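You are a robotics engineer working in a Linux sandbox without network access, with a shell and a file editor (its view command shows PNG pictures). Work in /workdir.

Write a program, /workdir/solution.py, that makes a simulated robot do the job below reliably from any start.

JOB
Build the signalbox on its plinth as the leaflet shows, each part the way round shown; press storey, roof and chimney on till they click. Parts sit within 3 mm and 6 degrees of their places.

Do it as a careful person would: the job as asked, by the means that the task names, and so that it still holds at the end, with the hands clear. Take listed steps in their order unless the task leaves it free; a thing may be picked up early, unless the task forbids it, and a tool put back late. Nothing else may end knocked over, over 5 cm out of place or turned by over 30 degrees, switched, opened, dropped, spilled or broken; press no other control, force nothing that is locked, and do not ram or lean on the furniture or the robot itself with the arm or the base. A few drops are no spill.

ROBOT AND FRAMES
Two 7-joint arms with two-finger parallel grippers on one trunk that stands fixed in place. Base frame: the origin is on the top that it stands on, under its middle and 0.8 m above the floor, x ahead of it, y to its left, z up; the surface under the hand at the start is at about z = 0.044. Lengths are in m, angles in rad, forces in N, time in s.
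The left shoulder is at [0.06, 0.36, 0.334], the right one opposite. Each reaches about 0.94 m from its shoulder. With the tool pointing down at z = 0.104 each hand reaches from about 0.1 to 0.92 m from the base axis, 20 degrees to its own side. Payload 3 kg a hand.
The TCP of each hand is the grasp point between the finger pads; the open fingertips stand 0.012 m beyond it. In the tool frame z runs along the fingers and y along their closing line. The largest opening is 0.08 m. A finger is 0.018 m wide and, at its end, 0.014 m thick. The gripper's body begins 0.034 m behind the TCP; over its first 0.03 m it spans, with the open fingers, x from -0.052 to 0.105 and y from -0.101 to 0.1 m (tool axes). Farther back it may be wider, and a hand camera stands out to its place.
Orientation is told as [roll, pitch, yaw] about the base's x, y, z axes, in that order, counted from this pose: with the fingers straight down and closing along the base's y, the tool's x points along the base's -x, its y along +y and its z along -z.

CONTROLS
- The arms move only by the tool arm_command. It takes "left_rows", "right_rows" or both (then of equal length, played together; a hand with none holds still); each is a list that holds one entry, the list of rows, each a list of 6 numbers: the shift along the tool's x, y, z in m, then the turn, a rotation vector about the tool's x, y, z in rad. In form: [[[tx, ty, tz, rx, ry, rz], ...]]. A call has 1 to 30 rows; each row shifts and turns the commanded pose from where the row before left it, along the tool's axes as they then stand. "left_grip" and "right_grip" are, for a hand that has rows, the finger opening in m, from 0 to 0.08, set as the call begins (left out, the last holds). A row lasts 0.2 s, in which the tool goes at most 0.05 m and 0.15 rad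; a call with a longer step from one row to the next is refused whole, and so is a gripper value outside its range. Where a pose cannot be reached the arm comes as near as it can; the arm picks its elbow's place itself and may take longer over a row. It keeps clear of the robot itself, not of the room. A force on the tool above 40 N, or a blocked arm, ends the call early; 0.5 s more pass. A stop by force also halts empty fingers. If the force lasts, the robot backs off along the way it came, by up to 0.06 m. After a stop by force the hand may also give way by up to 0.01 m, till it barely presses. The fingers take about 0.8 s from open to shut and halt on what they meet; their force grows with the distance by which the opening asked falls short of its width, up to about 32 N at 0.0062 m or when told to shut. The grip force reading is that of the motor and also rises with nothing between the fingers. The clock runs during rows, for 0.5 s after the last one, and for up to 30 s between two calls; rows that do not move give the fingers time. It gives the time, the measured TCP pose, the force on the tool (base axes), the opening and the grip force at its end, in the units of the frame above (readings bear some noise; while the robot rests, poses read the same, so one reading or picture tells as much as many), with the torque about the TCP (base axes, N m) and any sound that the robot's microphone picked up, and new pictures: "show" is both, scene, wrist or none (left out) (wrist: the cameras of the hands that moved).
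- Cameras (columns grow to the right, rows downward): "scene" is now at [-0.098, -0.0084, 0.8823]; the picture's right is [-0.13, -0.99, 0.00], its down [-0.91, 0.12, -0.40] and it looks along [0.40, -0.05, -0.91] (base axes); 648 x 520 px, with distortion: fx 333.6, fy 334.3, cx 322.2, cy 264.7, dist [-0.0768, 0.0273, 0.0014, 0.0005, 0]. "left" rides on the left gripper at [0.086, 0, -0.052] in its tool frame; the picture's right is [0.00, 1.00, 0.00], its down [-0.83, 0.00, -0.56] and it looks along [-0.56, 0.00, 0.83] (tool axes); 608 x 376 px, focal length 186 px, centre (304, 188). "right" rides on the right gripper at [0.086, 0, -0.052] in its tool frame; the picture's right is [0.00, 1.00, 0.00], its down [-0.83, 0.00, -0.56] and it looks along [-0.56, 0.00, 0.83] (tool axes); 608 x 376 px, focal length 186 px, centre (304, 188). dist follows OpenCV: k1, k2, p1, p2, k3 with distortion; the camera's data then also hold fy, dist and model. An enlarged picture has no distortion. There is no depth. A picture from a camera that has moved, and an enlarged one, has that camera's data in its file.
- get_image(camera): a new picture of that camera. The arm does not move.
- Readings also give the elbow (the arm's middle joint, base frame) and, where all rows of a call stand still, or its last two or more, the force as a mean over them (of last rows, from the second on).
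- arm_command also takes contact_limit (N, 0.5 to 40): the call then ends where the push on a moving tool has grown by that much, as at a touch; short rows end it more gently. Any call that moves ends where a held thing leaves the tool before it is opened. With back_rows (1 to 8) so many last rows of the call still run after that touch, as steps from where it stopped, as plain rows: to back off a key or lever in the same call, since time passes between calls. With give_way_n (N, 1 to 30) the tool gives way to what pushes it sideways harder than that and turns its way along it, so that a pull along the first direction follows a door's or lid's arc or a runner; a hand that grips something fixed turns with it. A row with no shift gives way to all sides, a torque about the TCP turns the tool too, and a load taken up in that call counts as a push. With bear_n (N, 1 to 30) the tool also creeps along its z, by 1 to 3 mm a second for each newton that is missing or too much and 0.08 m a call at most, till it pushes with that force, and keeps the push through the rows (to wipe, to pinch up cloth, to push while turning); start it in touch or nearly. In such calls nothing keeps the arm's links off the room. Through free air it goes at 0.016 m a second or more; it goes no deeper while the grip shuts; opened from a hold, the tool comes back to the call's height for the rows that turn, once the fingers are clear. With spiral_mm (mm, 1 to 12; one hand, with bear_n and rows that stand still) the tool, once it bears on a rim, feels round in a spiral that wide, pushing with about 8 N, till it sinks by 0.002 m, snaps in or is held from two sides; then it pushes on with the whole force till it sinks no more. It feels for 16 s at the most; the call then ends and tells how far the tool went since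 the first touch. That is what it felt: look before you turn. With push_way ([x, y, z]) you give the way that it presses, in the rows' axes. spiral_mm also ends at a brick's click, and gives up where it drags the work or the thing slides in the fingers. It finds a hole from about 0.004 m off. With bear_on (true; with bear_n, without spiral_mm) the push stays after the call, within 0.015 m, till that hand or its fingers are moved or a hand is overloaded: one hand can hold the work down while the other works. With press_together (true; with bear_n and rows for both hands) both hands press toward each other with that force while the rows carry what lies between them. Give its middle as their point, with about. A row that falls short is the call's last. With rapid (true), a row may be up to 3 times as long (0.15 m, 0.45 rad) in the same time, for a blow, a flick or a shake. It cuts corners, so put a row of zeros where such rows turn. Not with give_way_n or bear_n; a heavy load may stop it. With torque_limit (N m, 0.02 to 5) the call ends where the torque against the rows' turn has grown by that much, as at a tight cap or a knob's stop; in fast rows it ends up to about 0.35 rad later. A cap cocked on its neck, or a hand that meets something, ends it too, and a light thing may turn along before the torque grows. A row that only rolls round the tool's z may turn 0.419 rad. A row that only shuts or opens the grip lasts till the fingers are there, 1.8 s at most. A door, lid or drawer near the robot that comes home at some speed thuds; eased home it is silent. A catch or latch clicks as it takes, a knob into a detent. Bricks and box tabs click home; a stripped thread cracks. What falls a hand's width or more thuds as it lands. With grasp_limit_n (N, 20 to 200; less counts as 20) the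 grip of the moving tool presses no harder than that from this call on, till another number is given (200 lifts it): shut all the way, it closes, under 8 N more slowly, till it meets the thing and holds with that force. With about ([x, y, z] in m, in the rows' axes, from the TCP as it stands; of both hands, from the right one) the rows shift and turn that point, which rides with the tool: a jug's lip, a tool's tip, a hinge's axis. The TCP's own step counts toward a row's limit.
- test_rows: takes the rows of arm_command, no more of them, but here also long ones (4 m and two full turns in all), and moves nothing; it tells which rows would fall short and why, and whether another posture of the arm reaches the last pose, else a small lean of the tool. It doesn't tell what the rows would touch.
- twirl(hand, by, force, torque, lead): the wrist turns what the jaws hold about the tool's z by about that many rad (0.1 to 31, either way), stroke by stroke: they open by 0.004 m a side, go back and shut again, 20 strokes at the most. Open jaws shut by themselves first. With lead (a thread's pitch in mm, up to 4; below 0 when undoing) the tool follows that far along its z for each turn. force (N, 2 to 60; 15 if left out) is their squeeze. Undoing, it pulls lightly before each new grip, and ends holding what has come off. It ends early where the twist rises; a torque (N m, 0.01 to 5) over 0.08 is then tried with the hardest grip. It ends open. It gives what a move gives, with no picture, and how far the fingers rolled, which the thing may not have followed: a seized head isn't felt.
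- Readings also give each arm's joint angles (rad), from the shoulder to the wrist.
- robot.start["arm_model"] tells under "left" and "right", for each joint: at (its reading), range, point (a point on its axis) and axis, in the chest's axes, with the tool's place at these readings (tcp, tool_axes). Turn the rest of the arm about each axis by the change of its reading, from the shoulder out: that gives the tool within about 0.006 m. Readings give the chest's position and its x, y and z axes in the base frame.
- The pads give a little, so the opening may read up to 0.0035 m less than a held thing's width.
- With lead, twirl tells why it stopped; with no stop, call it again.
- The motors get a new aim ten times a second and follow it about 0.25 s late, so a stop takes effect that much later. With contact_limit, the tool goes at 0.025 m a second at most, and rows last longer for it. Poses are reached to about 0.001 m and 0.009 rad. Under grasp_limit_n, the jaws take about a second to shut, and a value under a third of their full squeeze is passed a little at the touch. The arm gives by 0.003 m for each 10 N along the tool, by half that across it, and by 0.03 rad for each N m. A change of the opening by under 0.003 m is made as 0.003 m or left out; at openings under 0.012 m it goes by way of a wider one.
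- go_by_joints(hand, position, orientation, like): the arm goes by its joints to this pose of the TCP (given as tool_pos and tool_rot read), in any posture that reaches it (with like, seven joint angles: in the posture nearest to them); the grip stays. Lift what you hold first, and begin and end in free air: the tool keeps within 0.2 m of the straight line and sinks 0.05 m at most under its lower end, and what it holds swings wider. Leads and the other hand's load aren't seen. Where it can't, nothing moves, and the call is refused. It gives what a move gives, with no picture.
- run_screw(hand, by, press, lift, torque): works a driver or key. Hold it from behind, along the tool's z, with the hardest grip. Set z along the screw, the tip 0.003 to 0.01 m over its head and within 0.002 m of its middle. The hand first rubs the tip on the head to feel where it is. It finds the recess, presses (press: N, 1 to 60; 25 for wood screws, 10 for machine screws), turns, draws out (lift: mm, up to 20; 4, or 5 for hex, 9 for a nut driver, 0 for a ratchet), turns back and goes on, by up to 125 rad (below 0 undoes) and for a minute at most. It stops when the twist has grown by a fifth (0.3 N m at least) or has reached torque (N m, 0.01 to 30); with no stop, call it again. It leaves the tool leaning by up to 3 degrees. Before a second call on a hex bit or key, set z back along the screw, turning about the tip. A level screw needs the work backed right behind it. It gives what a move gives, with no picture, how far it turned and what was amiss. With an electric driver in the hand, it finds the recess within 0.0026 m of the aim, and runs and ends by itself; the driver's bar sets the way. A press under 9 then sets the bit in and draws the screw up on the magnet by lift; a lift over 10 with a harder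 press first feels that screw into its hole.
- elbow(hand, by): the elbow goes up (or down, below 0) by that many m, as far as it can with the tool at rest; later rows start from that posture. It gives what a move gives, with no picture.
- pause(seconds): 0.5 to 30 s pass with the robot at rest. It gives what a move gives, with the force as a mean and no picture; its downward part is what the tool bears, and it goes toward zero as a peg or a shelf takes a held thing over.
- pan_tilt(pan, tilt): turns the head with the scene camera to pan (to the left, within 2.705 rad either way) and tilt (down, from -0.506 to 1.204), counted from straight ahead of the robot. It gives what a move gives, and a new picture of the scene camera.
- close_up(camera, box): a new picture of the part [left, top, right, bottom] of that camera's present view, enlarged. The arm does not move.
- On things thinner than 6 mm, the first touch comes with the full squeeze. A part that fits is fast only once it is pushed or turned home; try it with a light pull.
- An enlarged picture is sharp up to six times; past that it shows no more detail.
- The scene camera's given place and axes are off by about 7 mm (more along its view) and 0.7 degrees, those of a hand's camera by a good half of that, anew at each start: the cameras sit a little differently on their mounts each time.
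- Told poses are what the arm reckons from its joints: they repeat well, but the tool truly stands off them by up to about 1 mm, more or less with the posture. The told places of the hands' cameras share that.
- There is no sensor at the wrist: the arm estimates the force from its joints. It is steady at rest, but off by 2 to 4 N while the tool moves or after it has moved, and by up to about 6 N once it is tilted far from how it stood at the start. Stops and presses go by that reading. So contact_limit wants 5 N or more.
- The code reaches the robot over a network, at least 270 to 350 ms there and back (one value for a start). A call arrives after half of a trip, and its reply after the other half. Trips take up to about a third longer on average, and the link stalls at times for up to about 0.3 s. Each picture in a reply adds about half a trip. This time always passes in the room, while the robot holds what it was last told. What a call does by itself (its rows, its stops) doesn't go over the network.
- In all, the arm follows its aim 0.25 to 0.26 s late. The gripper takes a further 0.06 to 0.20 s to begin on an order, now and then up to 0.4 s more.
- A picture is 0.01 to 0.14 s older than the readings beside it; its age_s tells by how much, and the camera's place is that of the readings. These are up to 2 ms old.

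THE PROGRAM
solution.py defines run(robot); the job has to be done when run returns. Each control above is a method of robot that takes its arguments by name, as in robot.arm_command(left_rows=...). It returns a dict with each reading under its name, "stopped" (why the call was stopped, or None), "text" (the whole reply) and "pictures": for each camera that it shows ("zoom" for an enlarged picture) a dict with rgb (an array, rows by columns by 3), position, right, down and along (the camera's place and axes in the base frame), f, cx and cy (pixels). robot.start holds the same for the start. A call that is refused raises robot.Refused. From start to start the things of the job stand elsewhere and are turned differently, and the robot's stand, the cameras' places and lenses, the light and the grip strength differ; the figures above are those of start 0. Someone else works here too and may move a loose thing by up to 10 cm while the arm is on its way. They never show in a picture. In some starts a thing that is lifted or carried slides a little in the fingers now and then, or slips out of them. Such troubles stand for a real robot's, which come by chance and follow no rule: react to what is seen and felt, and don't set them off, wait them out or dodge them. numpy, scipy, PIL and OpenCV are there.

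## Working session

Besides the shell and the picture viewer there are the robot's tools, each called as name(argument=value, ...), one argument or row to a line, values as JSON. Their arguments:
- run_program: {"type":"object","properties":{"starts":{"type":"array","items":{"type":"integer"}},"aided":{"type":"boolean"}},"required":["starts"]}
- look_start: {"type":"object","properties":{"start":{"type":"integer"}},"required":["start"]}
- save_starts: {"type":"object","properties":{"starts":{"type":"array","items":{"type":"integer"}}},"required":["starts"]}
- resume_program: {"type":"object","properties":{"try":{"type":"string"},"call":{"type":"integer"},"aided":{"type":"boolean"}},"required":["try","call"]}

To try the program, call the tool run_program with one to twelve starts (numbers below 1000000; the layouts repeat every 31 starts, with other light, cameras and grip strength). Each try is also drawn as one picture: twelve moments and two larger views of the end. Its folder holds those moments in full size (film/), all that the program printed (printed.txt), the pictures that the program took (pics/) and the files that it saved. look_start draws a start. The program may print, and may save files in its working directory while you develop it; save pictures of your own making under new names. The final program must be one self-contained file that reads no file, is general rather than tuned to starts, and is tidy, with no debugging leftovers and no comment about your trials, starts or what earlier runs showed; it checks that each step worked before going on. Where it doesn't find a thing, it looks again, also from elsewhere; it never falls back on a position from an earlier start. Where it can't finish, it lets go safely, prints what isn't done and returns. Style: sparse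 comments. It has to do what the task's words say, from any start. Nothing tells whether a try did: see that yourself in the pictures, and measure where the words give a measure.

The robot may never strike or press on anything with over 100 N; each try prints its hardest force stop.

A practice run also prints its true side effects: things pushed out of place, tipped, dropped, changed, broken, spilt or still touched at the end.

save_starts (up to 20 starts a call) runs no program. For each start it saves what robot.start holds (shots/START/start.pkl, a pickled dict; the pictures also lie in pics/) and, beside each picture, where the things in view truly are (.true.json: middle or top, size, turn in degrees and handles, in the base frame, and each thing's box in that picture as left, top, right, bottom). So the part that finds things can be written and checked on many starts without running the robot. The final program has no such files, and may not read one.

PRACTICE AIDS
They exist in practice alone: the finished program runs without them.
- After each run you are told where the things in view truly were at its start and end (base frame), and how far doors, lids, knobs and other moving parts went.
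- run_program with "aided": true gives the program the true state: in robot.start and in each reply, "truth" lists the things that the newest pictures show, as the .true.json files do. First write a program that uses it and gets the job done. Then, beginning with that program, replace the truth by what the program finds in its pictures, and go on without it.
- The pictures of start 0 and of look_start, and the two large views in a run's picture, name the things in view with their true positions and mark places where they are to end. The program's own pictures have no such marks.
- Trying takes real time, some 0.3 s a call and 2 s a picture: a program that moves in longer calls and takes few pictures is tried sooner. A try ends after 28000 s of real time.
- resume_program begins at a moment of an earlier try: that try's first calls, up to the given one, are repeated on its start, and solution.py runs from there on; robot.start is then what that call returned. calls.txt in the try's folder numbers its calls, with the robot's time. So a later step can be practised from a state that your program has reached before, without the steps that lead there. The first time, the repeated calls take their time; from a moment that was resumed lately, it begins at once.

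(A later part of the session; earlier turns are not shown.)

```bash
cd /workdir; sed -n '95,200p' src/b_arm.py; echo ------; sed -n '1,100p' src/c_vision.py; wc -l src/*
```

```text
               + np.multiply.outer(side * np.sqrt(np.abs(rest)), np.cross(outer, inner)))
    return turn_between(outer, between, v), turn_between(inner, u, between), rest > 0


class Kinematics:
    def __init__(self, model, chest):
        self.zero = np.array(model['at'])
        self.low, self.high = np.array(model['range']).T
        self.axes = unit(np.array(model['axis']))
        self.points = np.array(model['point']) + chest
        self.tool = np.eye(4)
        self.tool[:3, :3] = Rotation.from_matrix(np.array(model['tool_axes']).T).as_matrix()
        self.tool[:3, 3] = np.array(model['tcp']) + chest
        self.cross = np.array([np.cross(np.eye(3), a) for a in self.axes])
        self._place_balls()

    def _place_balls(self):
        shoulder, _, upper, elbow, wrist = self.points[:5]
        a = self.axes
        fore = a[4] * np.sign(a[4] @ (wrist - elbow))
        balls = [(0, shoulder + s * 0.06 * a[1], 0.072) for s in (1, -1)]
        balls += [(1, shoulder + s * (upper - shoulder), 0.062) for s in (0.35, 0.6, 0.85)]
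        balls += [(2, elbow + s * 0.055 * a[3], 0.068) for s in (1, -1)]
        balls += [(4, wrist - back * fore - out * a[5], r) for back, out, r in (
            (0.34, 0, 0.062), (0.28, 0, 0.062), (0.21, 0, 0.06), (0.14, 0.04, 0.05),
            (0.07, 0.07, 0.045), (0, 0.07, 0.058), (0, 0, 0.055))]
        balls += [(5, apply(self.tool, (0, 0, z)), 0.05) for z in (-0.19, -0.25)]
        balls += [(5, (wrist + apply(self.tool, (0, 0, -0.21))) / 2, 0.055)]
        self.arm_balls = len(balls)
        balls += [(6, apply(self.tool, p), r) for p, r in (
            ((0, 0, -0.135), 0.06), ((0, 0, -0.07), 0.055), ((0, 0.07, -0.075), 0.048),
            ((0, -0.07, -0.075), 0.048), ((0.09, 0, -0.065), 0.028), ((-0.035, 0, -0.06), 0.04),
            ((0, 0.04, -0.008), 0.03), ((0, -0.04, -0.008), 0.03))]
        self.ball_link, self.ball_at, self.ball_size = (np.array(x) for x in zip(*balls))

    def spin(self, joint, angles):
        t, K = np.asarray(angles)[:, None, None], self.cross[joint]
        return np.eye(3) + np.sin(t) * K + (1 - np.cos(t)) * (K @ K)

    def frames(self, q):
        t = (np.atleast_2d(q) - self.zero)[..., None, None]
        G = np.zeros((len(t), 7, 4, 4))
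        G[..., :3, :3] = np.eye(3) + np.sin(t) * self.cross + (1 - np.cos(t)) * (self.cross @ self.cross)
        G[..., :3, 3] = self.points - (G[..., :3, :3] @ self.points[..., None])[..., 0]
        G[..., 3, 3] = 1
        for i in range(1, 7):
            G[:, i] = G[:, i - 1] @ G[:, i]
        return G

    def forward(self, q):
        return self.frames(q)[:, 6] @ self.tool

    def balls(self, q):
        G = self.frames(q)[:, self.ball_link]
        return (G[..., :3, :3] @ self.ball_at[..., None])[..., 0] + G[..., :3, 3]

    def follow(self, goals, q, steps=6):
        """Postures that the arm comes to when it moves from q to nearby tool poses, and whether it gets there."""
        q = q + np.zeros((len(goals), 1))
        for k in range(steps + 1):
            G = self.frames(q)
            T = G[:, 6] @ self.tool
            error = np.c_[goals[:, :3, 3] - T[:, :3, 3],
                          0.3 * turn_of(goals[:, :3, :3] @ T[:, :3, :3].transpose(0, 2, 1))]
            if k == steps:
                return q, np.linalg.norm(error, axis=1) < 0.001
            axes = (G[..., :3, :3] @ self.axes[..., None])[..., 0]
            points = (G[..., :3, :3] @ self.points[..., None])[..., 0] + G[..., :3, 3]
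            Jt = np.concatenate([np.cross(axes, T[:, None, :3, 3] - points), 0.3 * axes], 2)
            step = (Jt @ np.linalg.solve(Jt.transpose(0, 2, 1) @ Jt + 1e-4 * np.eye(6), error[..., None]))[..., 0]
            q += step / np.maximum(1, np.abs(step).max(1, keepdims=True) / 0.25)
            q = np.clip(q, self.low + 0.03, self.high - 0.03)

    def postures(self, goals, rolls=40):
        """All postures for a batch of tool poses, over a sweep of the last joint: which pose, and joint angles."""
        a, p = self.axes, self.points
        shoulder, elbow, wrist = p[0], p[3], p[4]
        which = np.repeat(np.arange(len(goals)), rolls)
        t7 = np.tile(np.linspace(self.low[6] + 0.1, self.high[6] - 0.1, rolls), len(goals)) - self.zero[6]
        G = (goals @ inv(self.tool))[which]
        R6 = G[:, :3, :3] @ self.spin(6, -t7)
        to_shoulder = shoulder - (R6 @ (wrist - p[6]) + G[:, :3, :3] @ p[6] + G[:, :3, 3])
        fore, upper = wrist - elbow, shoulder - elbow
        bend = (fore @ fore + upper @ upper - (to_shoulder ** 2).sum(1)) / (2 * np.sqrt((fore @ fore) * (upper @ upper)))
        now = turn_between(a[3], fore, upper)
        t4 = now - np.sign(now) * np.arccos(np.clip(bend, -1, 1))
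        R4 = self.spin(3, t4)
        found = []
        for side in (1, -1):
            t5, t6, fits = two_turns(a[4], a[5], (to_shoulder[:, None] @ R6)[:, 0], upper @ R4 - fore, side)
            R3 = R6 @ (R4 @ self.spin(4, t5) @ self.spin(5, t6)).transpose(0, 2, 1)
            for flip in (1, -1):
                t1, t2, _ = two_turns(a[0], a[1], a[2], R3 @ a[2], flip)
                rest = (self.spin(0, t1) @ self.spin(1, t2)).transpose(0, 2, 1) @ R3
                q = self.zero + np.c_[t1, t2, turn_between(a[2], a[1], rest @ a[1]), t4, t5, t6, t7]
                middle = (self.low + self.high) / 2
                q = (q - middle + np.pi) % (2 * np.pi) + middle - np.pi
                good = fits & (np.abs(bend) < 1) & (self.slack(q) > 0.05) & (np.abs(q[:, 2]) < 2.0)
                found.append(np.c_[which, q][good])
        found = np.vstack(found)
        return found[:, 0].astype(int), found[:, 1:]

    def slack(self, q):
        return np.minimum(q - self.low, self.high - q).min(-1)
------


# ---------------------------------------------------------------- pictures

CAMERA = shift(0.0864, 0, -0.052) @ rot_y(-34.23 * DEG) @ rot_z(np.pi / 2)
FOCAL, FRAME = 186.2, np.array([608, 376])


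def blur(image, sigma):
    return cv2.GaussianBlur(image, (0, 0), sigma)


def ramp(value, middle, span):
    return np.clip((value - middle) / span, -1, 1)


def box_depths(eye, rays, boxes):
    """How far along each ray the nearest box begins."""
    nearest = np.full(len(rays), np.inf, np.float32)
    for c, R, h in zip(*split(np.asarray(boxes))):
        start, rate = ((eye - c) @ R).astype(np.float32), (R.T @ rays.T).astype(np.float32) + np.float32(1e-9)
        middle, spread = -start[:, None] / rate, h[:, None].astype(np.float32) / np.abs(rate)
        enter, leave = (middle - spread).max(0), (middle + spread).min(0)
        nearest = np.where((enter < leave) & (enter > 0.012), np.minimum(nearest, enter), nearest)
    return nearest


class View:
    """A picture of a hand's camera. Its screen holds the depth of known things that may hide a part."""

    def __init__(self, picture, arm, hands):
        self.arm, self.hands, self.rgb = arm, hands, picture['rgb']
        self.told = np.eye(4)
        self.told[:3, :3] = Rotation.from_matrix(np.c_[picture['right'], picture['down'], picture['along']]).as_matrix()
        self.told[:3, 3] = picture['position']
        self.f, self.middle = picture['f'], np.array([picture['cx'], picture['cy']]) - 0.5
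        self.size = np.array(self.rgb.shape[1::-1])
        self.drift = np.eye(4)
        self.screen = np.full(self.size[::-1] // 4 + 1, np.inf, np.float32)
        self.levels = {}

    @property
    def camera(self):
        return self.drift @ self.told @ self.arm.mount_error

    def behind(self, boxes):
        view = copy.copy(self)
        v, u = np.indices(self.screen.shape).reshape(2, -1) * 4 + 1.5
        rays = np.c_[(np.c_[u, v] - self.middle) / self.f, np.ones(len(u))] @ self.camera[:3, :3].T
        depth = box_depths(self.camera[:3, 3], rays, np.vstack([self.hands, boxes]))
        view.screen = cv2.erode(np.minimum(depth, 9).reshape(self.screen.shape), np.ones((3, 3))) + 2 * MM
        return view

    def project(self, points):
        p = apply(inv(self.camera), points)
        return p[..., :2] / np.maximum(p[..., 2:], 1e-3) * self.f + self.middle, p[..., 2]

    def shows(self, points):
        uv, depth = self.project(points)
        u, v = np.clip(uv, 0, self.size - 1).astype(int).T // 4
        return (uv > 3).all(1) & (uv < self.size - 4).all(1) & (depth > 0.02) & (depth < self.screen[v, u])

    def tone(self, level=0):
        """Colour values in which steps of brightness and of hue count alike."""
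        if ('tone', level) not in self.levels:
            root = np.sqrt(self.shrunk(level) / 255 + 0.01)
            grey = root.mean(2, keepdims=True)
            self.levels['tone', level] = blur(grey + 2 * (root - grey), 0.8)
        return self.levels['tone', level]

    def shrunk(self, level):
        return cv2.resize(self.rgb.astype(np.float32), None, fx=0.5 ** level, fy=0.5 ** level, interpolation=cv2.INTER_AREA)

    def evidence(self, level):
        """Eight maps of edges by direction, then one map for each colour, all from -127 to 127."""
        if level not in self.levels:
            maps = self._edge_maps(level) + self._colour_maps(level)
            self.levels[level] = (127 * np.array(maps)).astype(np.int8)
        return self.levels[level]

    def _gradients(self, level):
        gx, gy = (cv2.Sobel(self.tone(level), cv2.CV_32F, k, 1 - k) / 8 for k in (1, 0))
        return (gx * gx).mean(2), (gx * gy).mean(2), (gy * gy).mean(2)

    def _edge_maps(self, level):
        xx, xy, yy = self._gradients(level)
        across, strength = 0.5 * np.arctan2(2 * xy, xx - yy), np.sqrt(np.hypot(2 * xy, xx - yy))
        dx, dy = ((1e4 * strength * f(across)).astype(np.int16) for f in (np.cos, np.sin))
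        weight = (cv2.Canny(dx, dy, 30, 30, L2gradient=True) > 0) * np.clip((strength - 0.003) / 0.012, 0, 1)
        maps = []
        for k in range(8):
            aligned = np.maximum(-np.cos(2 * across - k * np.pi / 4) - 0.55, 0) / 0.45
            near = np.minimum(3.8 * blur((weight * aligned).astype(np.float32), 1.5), 1)
            maps.append(near - blur(near, 6))
        return maps

    def _colour_maps(self, level):
        r, g, b = np.log(blur(self.shrunk(level), 0.7) / self.arm.white + 8).transpose(2, 0, 1)
        red, warm, light = r - g, g - b, (r + g + b) / 3
        off_wood = np.abs(red - 0.45 * warm)
   201 src/a_geom.py
   198 src/b_arm.py
   351 src/c_vision.py
   334 src/d_motion.py
   222 src/e_parts.py
   326 src/f_bench.py
   129 src/g_grasp.py
   271 src/h_plan.py
   414 src/i_build.py
  2446 total
```

```bash
cd /workdir; cat src/e_parts.py
```

```text
# ---------------------------------------------------------------- the kit (mm; x toward the stairs, y to the back)

def plinth_pieces():
    post = [block((49, 58), (23, 32), (0, 60), CREAM), block((46, 49), (28.4, 32), (0, 59.4), CREAM),
            block((46, 49.6), (20, 23.6), (0, 59.4), CREAM), block((54.4, 58), (20, 23), (0, 59.4), CREAM)]
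    return ([block((-73, 97), (-48, 48), (-10, 0), CREAM)] + mirrored(post)
            + rim((59.6, 87.7), (-41, 31.2), (0, 4.5), 2.75, CREAM))


def panel(xs, zs, layer, colour):
    return block(xs, (-2 - 0.02 * layer, 2 + 0.02 * layer), zs, colour)


def wall_pieces(half):
    return [block((-half, half), (-2, 2), (0, 59.9), BRICK), block((-half, half), (-2, 2), (59.9, 60), CREAM)]


def window_pieces():
    window = [panel((12.4, 31.6), (18.5, 43.5), 1, CREAM), panel((10.7, 33.3), (43.5, 47), 1, CREAM)]
    window += [panel(xs, zs, 2, BLACK) for xs in ((14.2, 21.2), (22.8, 29.8)) for zs in ((20, 31), (32.7, 43.3))]
    return wall_pieces(48.5) + mirrored(window, sy=(1,))


def door_pieces():
    return wall_pieces(22.5) + [panel((-10.8, 10.8), (1, 49.7), 1, CREAM), panel((-12.3, 12.3), (49.7, 53), 1, CREAM),
                                panel((-9.3, 9.3), (1, 49.7), 2, GREEN)]


def floor_pieces():
    angles = np.arange(17) * np.pi / 8
    ring = [(np.array([(-36 + r * np.cos(a), 11 + r * np.sin(a), z) for r in (7.3, 9.7) for a in pair for z in (9, 14)]), STEEL)
            for pair in zip(angles, angles[1:])]
    return ([block((-58, 58), (-32, 32), (5.1, 9), GREEN), block((-54.1, 54.1), (-26, 26), (8, 9.02), WOOD),
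             block((-45.6, 45.6), (-23, 23), (0, 5.1), PLAIN)] + ring
            + mirrored([block((45.7, 52.6), (18.65, 25.5), (9, 13), GREEN)]) + rim((-25, 37), (-18, 0), (9, 17.9), 2.5, BLACK))


def heater_pieces():
    return ([rod(0, 0, 6.4, (0, 22), BLACK), rod(0, 0, (6.4, 5), (22, 24.5), BLACK), rod(0, 0, 2, (24.5, 43.5), BLACK)]
            + [rod(0, 0, 6.55, (z - 0.5, z + 0.5), BUSY) for z in (6.5, 14.5, 21.5)])


def lever_pieces():
    pieces = [block((-28, 28), (-6, 6), (0, 18), BLACK)]
    for x in (-22.5, -13.5, -4.5, 4.5, 13.5, 22.5):
        pieces += [block((x - 1.7, x + 1.7), (-5.1, 5.1), (17, 18.3), BUSY), rod(x, 0, 1.1, (32.3, 38.3), STEEL),
                   block((x - 1, x + 1), (-1.3, 1.3), (18.3, 32.3), BUSY)]
    return pieces


def storey_pieces():
    def band(zs, colour):
        return rim((-56, 56), (-29, 29), zs, 3, colour)

    pieces = band((0, 21), CREAM) + band((21, 24), GREEN) + band((51, 56), GREEN)
    pieces += mirrored([block((51, 56), (26, 29), (24, 51), CREAM), block((53, 56), (24, 26), (24, 51), CREAM)])
    pieces += mirrored([block((x - 1, x + 1), (26, 29), (24, 51), CREAM) for x in (-36, -18, 0, 18, 36)], sx=(1,))
    pieces += mirrored([block((53, 56), (-1, 1), (24, 51), CREAM)], sy=(1,))
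    return pieces + [block((55.5, 56.2), (2, 23), (0, 37.5), GREEN)]


def sign_picture():
    """The storey's sign, at three pixels to the millimetre."""
    ink = np.zeros((33, 138), np.float32)
    for word, left, width in (('EAST', 14, 51), ('YARD', 71, 53)):
        letters = cv2.putText(np.zeros((60, 200), np.uint8), word, (10, 45), cv2.FONT_HERSHEY_SIMPLEX, 1.5, 255, 5)
        x, y, w, h = cv2.boundingRect(letters)
        ink[10:23, left:left + width] = cv2.resize(letters[y:y + h, x:x + w], (width, 13), interpolation=cv2.INTER_AREA)
    return -cv2.rectangle(ink, (5, 4), (132, 27), 255)


def facade(view, T, depth):
    """The middle of the storey's boarded band on the side that faces -y at T, seen squarely, if the view shows it."""
    x, z = np.meshgrid(np.arange(-25, 25, 1 / 3), np.arange(20, 5, -1 / 3))
    points = apply(T, np.stack([x, np.full_like(x, -depth), z], 2) * MM)
    facing = unit(points.mean((0, 1)) - view.camera[:3, 3]) @ T[:3, 1]
    if facing > 0.33 and view.shows(points[10:-5:5, 10:-10:5].reshape(-1, 3)).mean() > 0.95:
        return np.log(cv2.remap(view.rgb, view.project(points)[0].astype(np.float32), None, cv2.INTER_LINEAR) + np.float32(8))


def way_round(T, views):
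    """The votes of the storey's sides and ends for the pose T, less those for T turned round."""
    def details(image):
        return blur(image, 1.6) - blur(image, 5)

    votes, sign = 0, details(sign_picture())
    for view in views:
        for vote, turn in ((1, 0), (-1, np.pi)):
            front, end = facade(view, T @ rot_z(turn), 29), facade(view, T @ rot_z(turn + np.pi / 2), 56)
            if front is not None:
                votes += vote * ramp(cv2.matchTemplate(details(front.mean(2)), sign, cv2.TM_CCOEFF_NORMED).max(), 0.48, 0.15)
            if end is not None:
                red, green, blue = np.median(end[:, 90:135], (0, 1)) - np.median(end[:, 27:72], (0, 1))
                votes += vote * ramp(green - red - (red + green + blue) / 12, 0.21, 0.15)
    return votes


def roof_pieces():
    def gable(half, lift, colour):
        profile = ((-35.6, 5), (35.6, 5), (35.6, 5.4 + lift), (-35.6, 5.4 + lift), (0, 22.4 + lift))
        return np.array([(x, y, z) for x in (-half, half) for y, z in profile]), colour

    return [gable(62.9, 1, SLATE), gable(63, 0, PLAIN), block((-52, 52), (-25, 25), (0, 5), PLAIN)] + rim((-39, -21), (-9, 9), (18, 34), 4.3, STEEL)


def chimney_pieces():
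    tip = np.array([(x * r, y * r, z) for x in (1, -1) for y in (1, -1) for r, z in ((2.9, 0), (4, 1.3), (4, 9))])
    return ([(tip, BRICK), block((-7, 7), (-7, 7), (9, 26.8), BRICK), block((-8, 8), (-8, 8), (26.8, 29.4), CREAM),
             rod(0, 0, (3.9, 3.1), (29.4, 38.7), BRICK), rod(0, 0, 3.7, (38.7, 39.7), BRICK)])


def stairs_pieces():
    pieces = [block((-11, 11), (-33, 33), (0, 6.5), GREEN)]
    for k in range(8):
        y, z = -27.7 + 5.19 * k, 13.6 + 7.2 * k
        back = 33 if k == 7 else y + 5.19
        pieces += [block((-11, 11), (y, back), (6.5, z - 0.8), GREEN), block((-11, 11), (y - 0.6, back), (z - 0.8, z), WOOD)]
    return pieces


STAIRS_SLIDE = 0.028
UPRIGHT = [np.eye(4)]
TOPPLED = [rot_x(np.pi / 2), rot_x(-np.pi / 2), rot_y(np.pi / 2), rot_y(-np.pi / 2), rot_x(np.pi)]
LEANING = [pose(turn=np.arccos(up[2]) * unit(np.cross(up, UP))) for up in sphere(60)]


class Part:
    """A part of the kit. Each face pair is: closing axis, its span, the spans of the other two axes, and a merit."""

    def __init__(self, name, pieces, colour, turns, body, faces=(), seat=(0, 0, 0), yaw=0, depth=0, base='plinth', top=(0, 0, 0),
                 topples=()):
        self.name, self.colour, self.turns, self.faces, self.base = name, colour, turns, faces, base
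        self.shape = Shape(pieces, 1.5 if np.ptp(np.vstack([v for v, _ in pieces]), axis=0).max() < 70 else 2.5)
        self.body = np.array([solid(*spans) for spans in body])
        self.seat, self.depth = shift(*np.multiply(seat, MM)) @ rot_z(yaw * DEG), depth * MM
        self.top, self.topples = np.multiply(top, MM), list(topples)
        self.set_down, self.pose, self.last_seen = self.seat, None, None
        self.misses, self.setbacks, self.stays, self.visited = [], [], [], []
        self.grasps, self.seat_value, self.best, self.stages, self.patience = None, None, 0, None, 0.6
        self.clicks, self.tries = name in ('storey', 'roof', 'chimney'), 0
        self.clicked = self.fitted = self.dropped = self.aside = False

    def at(self, T):
        twin = copy.copy(self)
        twin.pose = T
        return twin

    def forget(self):
        self.pose, self.last_seen = None, self.middle()

    def trust(self, kind, T):
        """Less for a kind of target that has failed with the present hold, and least for the very same."""
        return np.prod([0.3 if np.abs(T - failed).max() < 0.3 else 0.7 for failed_kind, failed in self.setbacks if failed_kind == kind])

    def boxes(self):
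        return carried(self.pose, self.body)

    def copies(self, T):
        """The poses in which the part looks the same as at T."""
        return T @ np.array([rot_z(k * 2 * np.pi / self.turns) for k in range(self.turns)])

    def lookalikes(self, T):
        """The poses that half turns about its middle make of T."""
        return T @ shift(*self.shape.centre) @ np.array([rot_x(np.pi), rot_y(np.pi), rot_z(np.pi)]) @ shift(*-self.shape.centre)

    def middle(self):
        return apply(self.pose, self.shape.centre)

    def mass_centre(self):
        return apply(self.pose, np.average(self.body[:, :3], 0, self.body[:, 12:].prod(1)))

    def bearing(self):
        """The heading of an axis that lies level."""
        x, y = self.pose[:2, np.abs(self.pose[2, :3]).argmin()]
        return np.arctan2(y, x)

    def outline(self, T=None):
        return apply(self.pose if T is None else T, self.shape.corners)


def plinth_part():
    posts = [((46 * x, 58 * x), (20 * y, 32 * y), (0, 60)) for x in (1, -1) for y in (1, -1)]
    return Part('plinth', plinth_pieces(), CREAM, 1, posts + [((-73, 97), (-48, 48), (-10, 0)), ((59.6, 87.7), (-41, 31.2), (0, 4.5))])


def wall_part(name, pieces, half, seat, yaw):
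    spans = ((-half, half), (-2, 2), (0, 60))
    return Part(name, pieces, BRICK, 2, [spans], [(1, spans, 1), (0, spans, 0.6), (2, spans, 0.3)], seat, yaw, 60, top=(0, 0, 60))


def kit_parts():
    slab, slot = ((-58, 58), (-32, 32), (5, 9)), ((-25, 37), (-18, 0), (9, 18))
    drum, frame = ((-6.4, 6.4), (-6.4, 6.4), (0, 22)), ((-28, 28), (-6, 6), (0, 18))
    storey, socket = ((-56, 56), (-29, 29), (0, 56)), ((-39, -21), (-9, 9), (20, 34))
    sides = [((-56, 56), ys, (0, 56)) for ys in ((26, 29), (-29, -26))]
    eaves, stack = ((-63, 63), (-35.6, 35.6), (5, 7)), ((-7.5, 7.5), (-7.5, 7.5), (9, 29.4))
    flue, landing = ((-3.5, 3.5), (-3.5, 3.5), (0, 39.7)), ((-11, 11), (8.6, 33), (0, 64))
    risers = [((-11, 11), (-28.3 + 5.19 * k, 33), (6.4 + 7.2 * k, 13.6 + 7.2 * k)) for k in (0, 4, 6)]
    steps = [((-11, 11), (y, 33), (0, z)) for y, z in ((-33, 6.5), (-28.3, 20.8), (-17.9, 35.2), (-7.5, 49.6), (2.8, 64))]
    slopes = [((-63, 63), (-y, y), (5, z)) for y, z in ((27, 14.7), (18, 19.1), (9, 23.4))]
    parts = [
        wall_part('long blind wall', wall_pieces(48.5), 48.5, (0, 26, 0), 0),
        wall_part('short blind wall', wall_pieces(22.5), 22.5, (52, 0, 0), 90),
        wall_part('window wall', window_pieces(), 48.5, (0, -26, 0), 0),
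        wall_part('door wall', door_pieces(), 22.5, (-52, 0, 0), 90),
        Part('floor', floor_pieces(), GREEN, 1, [slab, slot, ((-45.6, 45.6), (-23, 23), (0, 5)), ((-46, -26), (1, 21), (9, 14))],
             [(1, slot, 1), (1, slab, 1), (0, slot, 0.8)], (0, 0, 55), depth=5, top=(6, -9, 18)),
        Part('heater', heater_pieces(), BLACK, 16, [drum, ((-2, 2), (-2, 2), (22, 43.5))], [(1, ((-1, 1),) + drum[1:], 1), (2, ((-2, 2), (-2, 2), (0, 43.5)), 0.7)],
             (-36, 11, 64.6), depth=5, base='floor', top=(0, 0, 43.5)),
        Part('lever frame', lever_pieces(), BLACK, 2, [frame, ((-24, 24), (-1.3, 1.3), (18, 38.3))], [(1, frame, 1), (0, frame, 0.5), (0, frame[:2] + ((11, 18),), 0.7)],
             (6, -9, 64.8), depth=9, base='floor', top=(0, 0, 38.3), topples=TOPPLED[:1]),
        Part('storey', storey_pieces(), GREEN, 1, [storey], [(1, storey, 1)] + [(2, side, 0.7) for side in sides], (0, 0, 64), depth=4, base='floor', top=(0, 0, 56)),
        Part('roof', roof_pieces(), SLATE, 1, [eaves, socket, ((-63, 63), (-35.6, 35.6), (5, 10.4)), ((-52, 52), (-25, 25), (0, 5))] + slopes,
             [(1, socket, 1), (1, eaves, 0.7), (0, socket, 0.7)], (0, 0, 115.7), depth=4.5, base='storey', top=(0, 0, 23.4)),
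        Part('chimney', chimney_pieces(), BRICK, 4, [stack, flue], [(1, stack, 1), (2, flue, 0.7)],
             (-30, 0, 140.6), depth=9, base='roof', top=(0, 0, 39.7), topples=TOPPLED[:1]),
        Part('stairs', stairs_pieces(), GREEN, 1, steps, [(0, ((-11, 11), (-33, 33), (0, 64)), 1), (2, landing, 0.8)] + [(1, riser, 0.7) for riser in risers], (73.65, -4.9, 0), depth=4.5, top=(0, 20, 64), topples=TOPPLED[2:4]),
    ]
    parts[-1].set_down = parts[-1].seat @ shift(y=0.033 - STAIRS_SLIDE) @ rot_x(-np.arctan(0.0045 / (0.0664 - STAIRS_SLIDE))) @ shift(y=-0.033)
    return parts
```

```bash
cd /workdir; cat src/f_bench.py
```

```text
# ---------------------------------------------------------------- the bench, and looking at it

UNEXPLORED = np.array([solid((-100, 1200), (-900, 900), (-100, 120)), solid((360, 1200), (-900, 900), (0, 290)),
                       solid((550, 700), (-900, 900), (0, 1200), rot_z(53.3 * DEG)), *ROBOT_BOXES])
GROUND = np.array([solid((-900, 900), (-700, 900), (-100, -24)), solid((-251, 549), (-222, 98), (-100, -10))])
FURNISHING = np.array([
    solid((122, 550), (0, 30), (0, 306), shift(0, -0.090, -0.005) @ rot_x(-30 * DEG)),
    solid((122, 550), (-60, 110), (-10, 40)), solid((122, 550), (-25, 110), (40, 100)), solid((122, 550), (10, 110), (100, 255)),
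    solid((45, 900), (112, 215), (-24, 80)), solid((60, 900), (215, 600), (-24, 150)), solid((380, 650), (130, 330), (-24, 300)),
    solid((-165, 100), (112, 215), (-24, -18)), solid((-162, -102), (131, 195), (-24, 20)),
    solid((-900, 900), (280, 400), (-24, 1200), rot_z(53.3 * DEG)), solid((440, 460), (-182, -162), (-10, 0)),
    *[solid((-162, 100), ys, (-24, -10)) for ys in ((134, 139), (185, 190))],
    *[solid(xs, ys, (-10, -4)) for xs in ((-79, -53), (77, 103)) for ys in ((-54, -28), (28, 54))]])
PATCHES = [('left', 0.42, 0.25), ('left', 0.23, 0.25), ('left', 0.24, -0.02), ('right', 0.24, -0.1), ('right', 0.22, -0.33)]
FAR_PATCHES = [('left', 0.55, 0.12), ('left', 0.28, 0.45), ('left', 0.08, 0.12), ('right', 0.08, -0.15), ('right', 0.25, -0.52)]
PLAINEST_LAST = ['window wall', 'door wall', 'long blind wall', 'short blind wall', 'roof', 'storey', 'floor',
                 'stairs', 'chimney', 'heater', 'lever frame']


def lattice(xs, ys, step):
    x, y = np.meshgrid(np.arange(*xs, step), np.arange(*ys, step))
    return np.c_[x.ravel(), y.ravel(), np.zeros(x.size)]


def disc(middle, radius, step):
    points = lattice((-radius, radius), (-radius, radius), step)
    return points[np.linalg.norm(points, axis=1) < radius] + (middle[0], middle[1], 0)


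WORKSPACE = lattice((0.08, 0.53), (-0.52, 0.46), 0.007)
TABLE = lattice((0, 0.75), (-0.6, 0.6), 0.007)


def in_sight(eyes, points, boxes):
    """For each eye, which of the points no box hides."""
    c, R, h = split(boxes)
    start = np.einsum('ebi,bij->ebj', eyes[:, None] - c, R)[:, None].astype(np.float32)
    rate = np.einsum('pbi,bij->pbj', points[:, None] - c, R).astype(np.float32) - start + np.float32(1e-9)
    middle, spread = -start / rate, h.astype(np.float32) / np.abs(rate)
    enter, leave = (middle - spread).max(-1), (middle + spread).min(-1)
    return ~((enter < leave) & (leave > 0) & (enter < 0.99)).any(2)


def insight(part, eyes, boxes, count=80):
    """How firmly a picture from each eye would fix the part's pose."""
    shape, T = part.shape, part.pose
    points, runs = apply(T, shape.points[:count]), shape.runs[:count] @ T[:3, :3].T
    outlook = ((apply(inv(T), eyes) - shape.centre) @ OUTLOOKS.T).argmax(1)
    rays = points - eyes[:, None]
    pull = np.cross(rays, runs) / (rays ** 2).sum(2, keepdims=True)
    pull *= (shape.edge_shows[outlook, :count] & in_sight(eyes, points, boxes))[..., None]
    J = np.concatenate([pull, np.cross(points - part.middle(), pull) / shape.radius], 2)
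    return J.transpose(0, 2, 1) @ J


def outline_of(target):
    return target.outline() if isinstance(target, Part) else target


def sight_worth(target, eyes, boxes, earlier):
    """What a picture of a part, or of some points, from each eye would add to those from the earlier eyes."""
    if isinstance(target, Part):
        firmness = insight(target, np.vstack([eyes] + earlier), boxes)
        return np.linalg.det(4 * np.eye(6) + firmness[len(eyes):].sum(0) + firmness[:len(eyes)]) ** 0.5
    ways = unit(np.vstack([eyes] + earlier) - target.mean(0))
    aside = np.linalg.norm(np.cross(ways[:len(eyes), None], ways[len(eyes):]), axis=2).min(1, initial=1)
    return in_sight(eyes, target[::1 + len(target) // 40], boxes).mean(1) ** 2 * (0.15 + aside)


class Bench(Rig):
    def __init__(self, robot):
        super().__init__(robot)
        self.plinth, self.parts = plinth_part(), kit_parts()
        self.named = {part.name: part for part in self.parts + [self.plinth]}
        self.racks, self.sightings, self.plinth_views, self.posts = NOTHING, [], [], []

    def ground(self):
        return carried(self.plinth.pose, GROUND)

    def things(self, *left_out):
        """Boxes for all that stands on the ground."""
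        if self.plinth.pose is None:
            return ROBOT_BOXES
        names = [part.name for part in left_out if part]
        known = [part.boxes() for name, part in self.named.items() if part.pose is not None and name not in names]
        return np.vstack([carried(self.plinth.pose, FURNISHING), ROBOT_BOXES, self.racks] + known)

    def scene(self, *left_out):
        return UNEXPLORED if self.plinth.pose is None else np.vstack([self.ground(), self.things(*left_out)])

    def go(self, arm, q):
        arm.travel(q, self.scene(arm.holds))

    def park(self, arm):
        if np.abs(arm.q - PARKED).max() > 0.3:
            try:
                self.go(arm, PARKED)
            except NoWay:
                self.go(arm.other, PARKED)
                self.go(arm, PARKED)

    def snap(self, arm, points, margin=0.01):
        """An enlarged picture of the points from where the arm stands."""
        local = apply(inv(arm.eye()), points)
        depth = np.maximum(local[:, 2:], 0.03)
        uv, border = local[:, :2] / depth * FOCAL + FRAME / 2, margin / depth * FOCAL
        low, high = np.clip((uv - border).min(0), 0, FRAME), np.clip((uv + border).max(0), 0, FRAME)
        half = FRAME / 2 * np.clip(((high - low) / FRAME).max(), 1 / 6, 1)
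        middle = np.clip((low + high) / 2, half, FRAME - half)
        box = np.round(np.r_[middle - half, middle + half]).astype(int).tolist()
        picture = self.call('close_up', camera=arm.name, box=box)['pictures']['zoom']
        return View(picture, arm, np.vstack([arm.bulk(), arm.other.bulk(), ROBOT_BOXES]))

    def move_to_see(self, arm, target, distances, slants, blockers, earlier):
        """Bring the camera to the sight of the target that adds most to those from the earlier camera poses, if there is one."""
        points, scene = outline_of(target), self.scene(arm.holds)
        aims = [rot_z(azimuth) @ rot_y(np.pi - slant * DEG) @ shift(z=-distance)
                for distance in np.atleast_1d(distances) for slant in slants for azimuth in np.arange(12) * np.pi / 6]
        aims = shift(*(points.min(0) + points.max(0)) / 2) @ np.array(aims)
        worth = sight_worth(target, aims[:, :3, 3], np.vstack([blockers, arm.other.bulk()]), [eye[:3, 3] for eye in earlier])
        holds = np.array([rot_z(roll * DEG) @ rot_x(-0.25) @ inv(CAMERA) for roll in (90, 30, 150, -90)])
        goals, worth = (aims[:, None] @ holds).reshape(-1, 4, 4), np.repeat(worth, len(holds))
        free = separation(carried(goals, arm.outline()), arm.surroundings(scene)) > 0.025
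        free &= worth > 0.15 * (worth * free).max()
        q, ease = arm.reach(goals[free], scene)
        merit = np.clip(ease - 0.03, 0, 0.6) * worth[free] * arm.nearness(q) ** 0.5
        for eye in earlier:
            merit *= 1 + 0.15 * np.linalg.norm(goals[free, :3, 1] - eye[:3, 0], axis=1)
        for k in np.argsort(-merit)[:min(4, np.count_nonzero(merit))]:
            with contextlib.suppress(NoWay):
                self.go(arm, q[k])
                return True
        return False

    def look(self, arm, target, distances, slants, count, blockers, earlier=(), margin=0.01):
        views = []
        while len(views) < count and self.move_to_see(arm, target, distances, slants, blockers, [view.camera for view in [*earlier, *views]]):
            views.append(self.snap(arm, outline_of(target), margin))
        return views

    def look_at(self, target, *how, **more):
        """The same, with the nearer arm if it can."""
        for arm in self.arms if outline_of(target)[:, 1].mean() > -0.04 else self.arms[::-1]:
            if arm.holds is None:
                self.park(arm.other)
                views = self.look(arm, target, *how, **more)
                if views:
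                    return views
        return []

    def places(self, points, scene):
        """Poses at the points on which a loose part can rest: level, or sloping over the board's edge."""
        table, board = self.ground()
        low, high = table[2] + table[14], board[2] + board[14]
        points = np.c_[points[:, :2], np.full(len(points), high)]
        edge = board[None] + np.r_[np.zeros(14), 1]
        out = point_distance(points, edge)[:, 0]
        level = standing_at(points - np.outer(out > 0, UP) * (high - low))
        near = np.abs(out - 0.01) < 0.035
        fall = np.hstack([point_distance(points[near] + MM * axis, edge) - out[near, None] for axis in np.eye(3)[:2]])
        sloping = standing_at(points[near] - np.outer(np.clip(0.25 * out[near], -0.004, 0.012), UP))
        sloping[:, :3, :3] = Rotation.from_rotvec(0.25 * np.cross(UP, unit(np.c_[fall, 0 * out[near]]))).as_matrix()
        places = np.vstack([level, sloping])
        return places[point_distance(places[:, :3, 3] + (0, 0, 0.016), scene).min(1) > 0]

    def find_plinth(self):
        self.park(self.right)
        area, views = lattice((0.25, 0.56), (-0.1, 0.26), 0.007) + (0, 0, 0.014), []
        for _ in range(3):
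            views += self.look(self.left, area, 0.45, (15, 30), 3, self.things(), views)
            self.left.white = white_of(views)
            for guess in sweep(self.plinth, UPRIGHT, standing_at(area), views, NOTHING, self.random, 3)[0]:
                if self.calibrate(self.look(self.left, self.plinth.outline(guess), 0.36, (20, 35, 50), 4, self.things()), guess):
                    return
        raise Trouble('the plinth is not to be seen')

    def calibrate(self, views, T):
        """Learn from pictures of the plinth where it stands and how the cameras sit."""
        for tolerances in ([0.008] * 5 + [0.004] * 5 + [0.002] * 5, [0.003] * 3 + [0.0015] * 4):
            seen = Sighting(self.plinth, T, views, tolerances, self.random)
            seen.home, seen.hold = shift(*T[:2, 3], 0.024) @ rot_z(heading(T)), within((1e3, 1e3, 0.3), (0.03, 0.03, 100))
            reconcile([seen], self.arms)
            T = seen.pose
        self.note('calibrate', T, seen.shares, seen.trust)
        if len(views) < 3 or np.median(seen.shares * (seen.trust > 0.2)) < 0.65:
            return False
        self.plinth.pose, self.plinth_views, self.sightings = shift(*T[:3, 3]) @ rot_z(heading(T)), views, [seen]
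        return True

    def scan(self, patches):
        views = []
        for name, *middle in patches:
            arm, points = getattr(self, name), self.places(disc(middle, 0.19, 0.03), self.scene(*self.parts))[:, :3, 3]
            self.park(arm.other)
            views += self.look(arm, points + (0, 0, 0.02), 0.42, (5, 20, 32), 2, self.things(*self.parts)) if len(points) else []
        return views

    def guesses(self, part, rests, points, views, count=6):
        scene, things = self.scene(part), self.things(part)
        places = np.vstack([self.places(points, scene), self.perches(points, part)])
        return sweep(part, rests, places, [view.behind(things) for view in views], scene, self.random, count)

    def perches(self, points, part):
        """Poses at the points on top of the plinth and, for a part that was dropped, of the other parts."""
        below = [other.boxes() for other in self.named.values()
                 if other.pose is not None and other is not part and (part.dropped or other is self.plinth)]
        eye = np.array([0.3, 0, 20])
        depths = box_depths(eye, points - eye, np.vstack(below))
        return standing_at(eye + (points - eye)[depths < 1] * depths[depths < 1, None])

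    def survey(self):
        self.find_plinth()
        views = self.scan(PATCHES)
        self.right.white = white_of([view for view in views if view.arm is self.right] or views)
        closer = self.look(self.right, self.plinth.outline(), 0.27, (20, 35, 50), 4, self.things(self.plinth))
        self.calibrate(self.plinth_views + [view.behind(self.things(self.plinth)) for view in closer], self.plinth.pose)
        for part in map(self.named.get, PLAINEST_LAST):
            poses, scores = self.guesses(part, UPRIGHT + part.topples, WORKSPACE, views)
            part.pose = poses[0]
            self.note('survey', part, scores[:3])
        walls = [part for part in self.parts if 'wall' in part.name]
        self.racks = np.array([solid(np.multiply((-1, 1), wall.body[0, 12] / MM), (side * 2.5, side * 8), (0, 15), wall.pose)
                               for wall in walls for side in (1, -1)])

    def examine(self, part, guess):
        """Look closely where the part may lie, and tell whether it is there."""
        part.pose, things, views = guess, self.things(part), []
        for count in (2, 1):
            views += self.look_at(part, 0.25, (20, 35, 50), count, things, views, margin=0.025)
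            if not views:
                break
            shown = [view.behind(things) for view in views]
            found = np.vstack([self.guesses(part, rests, disc(part.middle(), 0.022, 0.005), views, 4)[0]
                               for rests in [UPRIGHT + TOPPLED] + [LEANING] * part.dropped])
            poses, scores = climb(part.shape, np.vstack([[guess], part.lookalikes(guess), found]), shown, [0.003] * 3 + [0.0015] * 3, self.random, 300)
            seen = max((Sighting(part, T, shown, [0.002] * 3 + [0.001] * 3, self.random)
                        for T in poses[distinct(part.shape, poses, scores, 4, 0.002)]), key=Sighting.merit)
            self.note('examine', part.name, seen.merit(), seen.shares, seen.scores)
            if seen.merit() > (0.5 if np.median(seen.shares) > 0.8 else 0.6) and len(views) > 1:
                self.settle(part, seen)
                self.sightings.append(seen)
                reconcile(self.sightings, self.arms)
                part.pose = seen.pose
                if part.name == 'storey':
                    self.orient(part, shown)
                self.note('found', part, seen.trust)
                return True
            if seen.merit() < 0.48:
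                break
        part.pose = None
        return False

    def settle(self, part, seen):
        """Where the part is seen to lie about level on the table or the board, take it to lie just so."""
        reconcile(self.sightings + [seen], self.arms)
        up = seen.pose[2, :3]
        lean = np.cross(seen.pose[:3, np.abs(up).argmax()] * np.sign(up[np.abs(up).argmax()]), UP)
        level = nudge(seen.pose, np.r_[0, 0, 0, lean])
        for floor in self.ground():
            sink = part.outline(level)[:, 2].min() - floor[2] - floor[14]
            if np.linalg.norm(lean) < 2 * DEG and abs(sink) < 0.003:
                seen.home, seen.hold = raised(level, -sink), within((1e3, 1e3, 0.7), (0.3, 0.3, 100))

    def locate(self, part):
        """Find the part: where it was seen last, else around there, else anywhere in reach."""
        if part.pose is not None:
            guess = part.pose
            part.forget()
            if self.examine(part, guess):
                return
        around = disc(part.last_seen, 0.18, 0.007)
        for attempt in range(4):
            if attempt % 2:
                points, views = TABLE, self.scan(PATCHES + FAR_PATCHES)
            else:
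                targets = np.vstack([self.places(around, self.scene(*self.parts))[:, :3, 3], part.last_seen])
                points, views = around, self.look_at(targets, 0.38 - 0.03 * attempt, (5, 20, 32), 3 + attempt, self.things(*self.parts))
            poses, scores = self.guesses(part, UPRIGHT + TOPPLED, points, views)
            if part.dropped or attempt > 1:
                leaning, their_scores = self.guesses(part, LEANING, points, views)
                poses = np.vstack([poses, leaning])[np.argsort(-np.r_[scores, their_scores - 0.02])]
                scores = np.sort(np.r_[scores, their_scores - 0.02])[::-1]
            middles = poses[:, :3, :3] @ part.shape.centre + poses[:, :3, 3]
            fresh = [k for k in range(len(poses)) if (np.linalg.norm(middles[:k] - middles[k], axis=1) > 0.02).all()]
            self.note('search', part.name, middles[fresh], scores[fresh], poses[0])
            if any(self.examine(part, poses[k]) for k in fresh[:1 + (attempt + 1) // 2]):
                return
        raise Trouble('the %s is not to be found' % part.name)

    def neighbours(self, part):
        """The loose parts around this one, the nearest first."""
        loose = [other for other in self.parts if other is not part and other.pose is not None and not other.fitted]
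        apart = {other: np.linalg.norm(other.middle() - part.middle()) for other in loose}
        return sorted((other for other in loose if apart[other] < 0.24), key=apart.get)

    def nearest_arm(self, part):
        return min(self.arms, key=lambda arm: np.linalg.norm(arm.tool[:3, 3] - part.middle()))

    def review(self, part):
        """Make sure that the loose parts around this one still lie where they were seen."""
        others = self.neighbours(part)
        view = others and self.snap(self.nearest_arm(part), np.vstack([other.outline() for other in others]))
        for other in others:
            shown = view.behind(self.things(other))
            if shown.shows(apply(other.pose, other.shape.spots)).mean() > 0.7:
                seen = Sighting(other, other.pose, [shown], [0.003] * 2 + [0.0015] * 3, self.random)
                self.note('review', other.name, seen.merit())
                if seen.merit() < 0.4:
                    with contextlib.suppress(Trouble):
                        self.locate(other)

    def orient(self, storey, views):
        """The storey's shape is the same when it is turned round: look till its sign or its door tells which way it lies."""
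        foot = np.array([(x, y, 12) for x in range(-58, 59, 29) for y in (-31, -12, 12, 31) if abs(x) > 56 or abs(y) > 29]) * MM
        for _ in range(4):
            if abs(way_round(storey.pose, views)) < 1.5:
                more = self.look_at(apply(storey.pose, foot), 0.25, (45, 60), 1, self.things(), views, margin=0.02)
                views = views + [view.behind(self.things(storey)) for view in more]
        self.note('way round', way_round(storey.pose, views), len(views))
        if way_round(storey.pose, views) < 0:
            storey.pose = storey.pose @ rot_z(np.pi)

    def note(self, *words):
        pass
```

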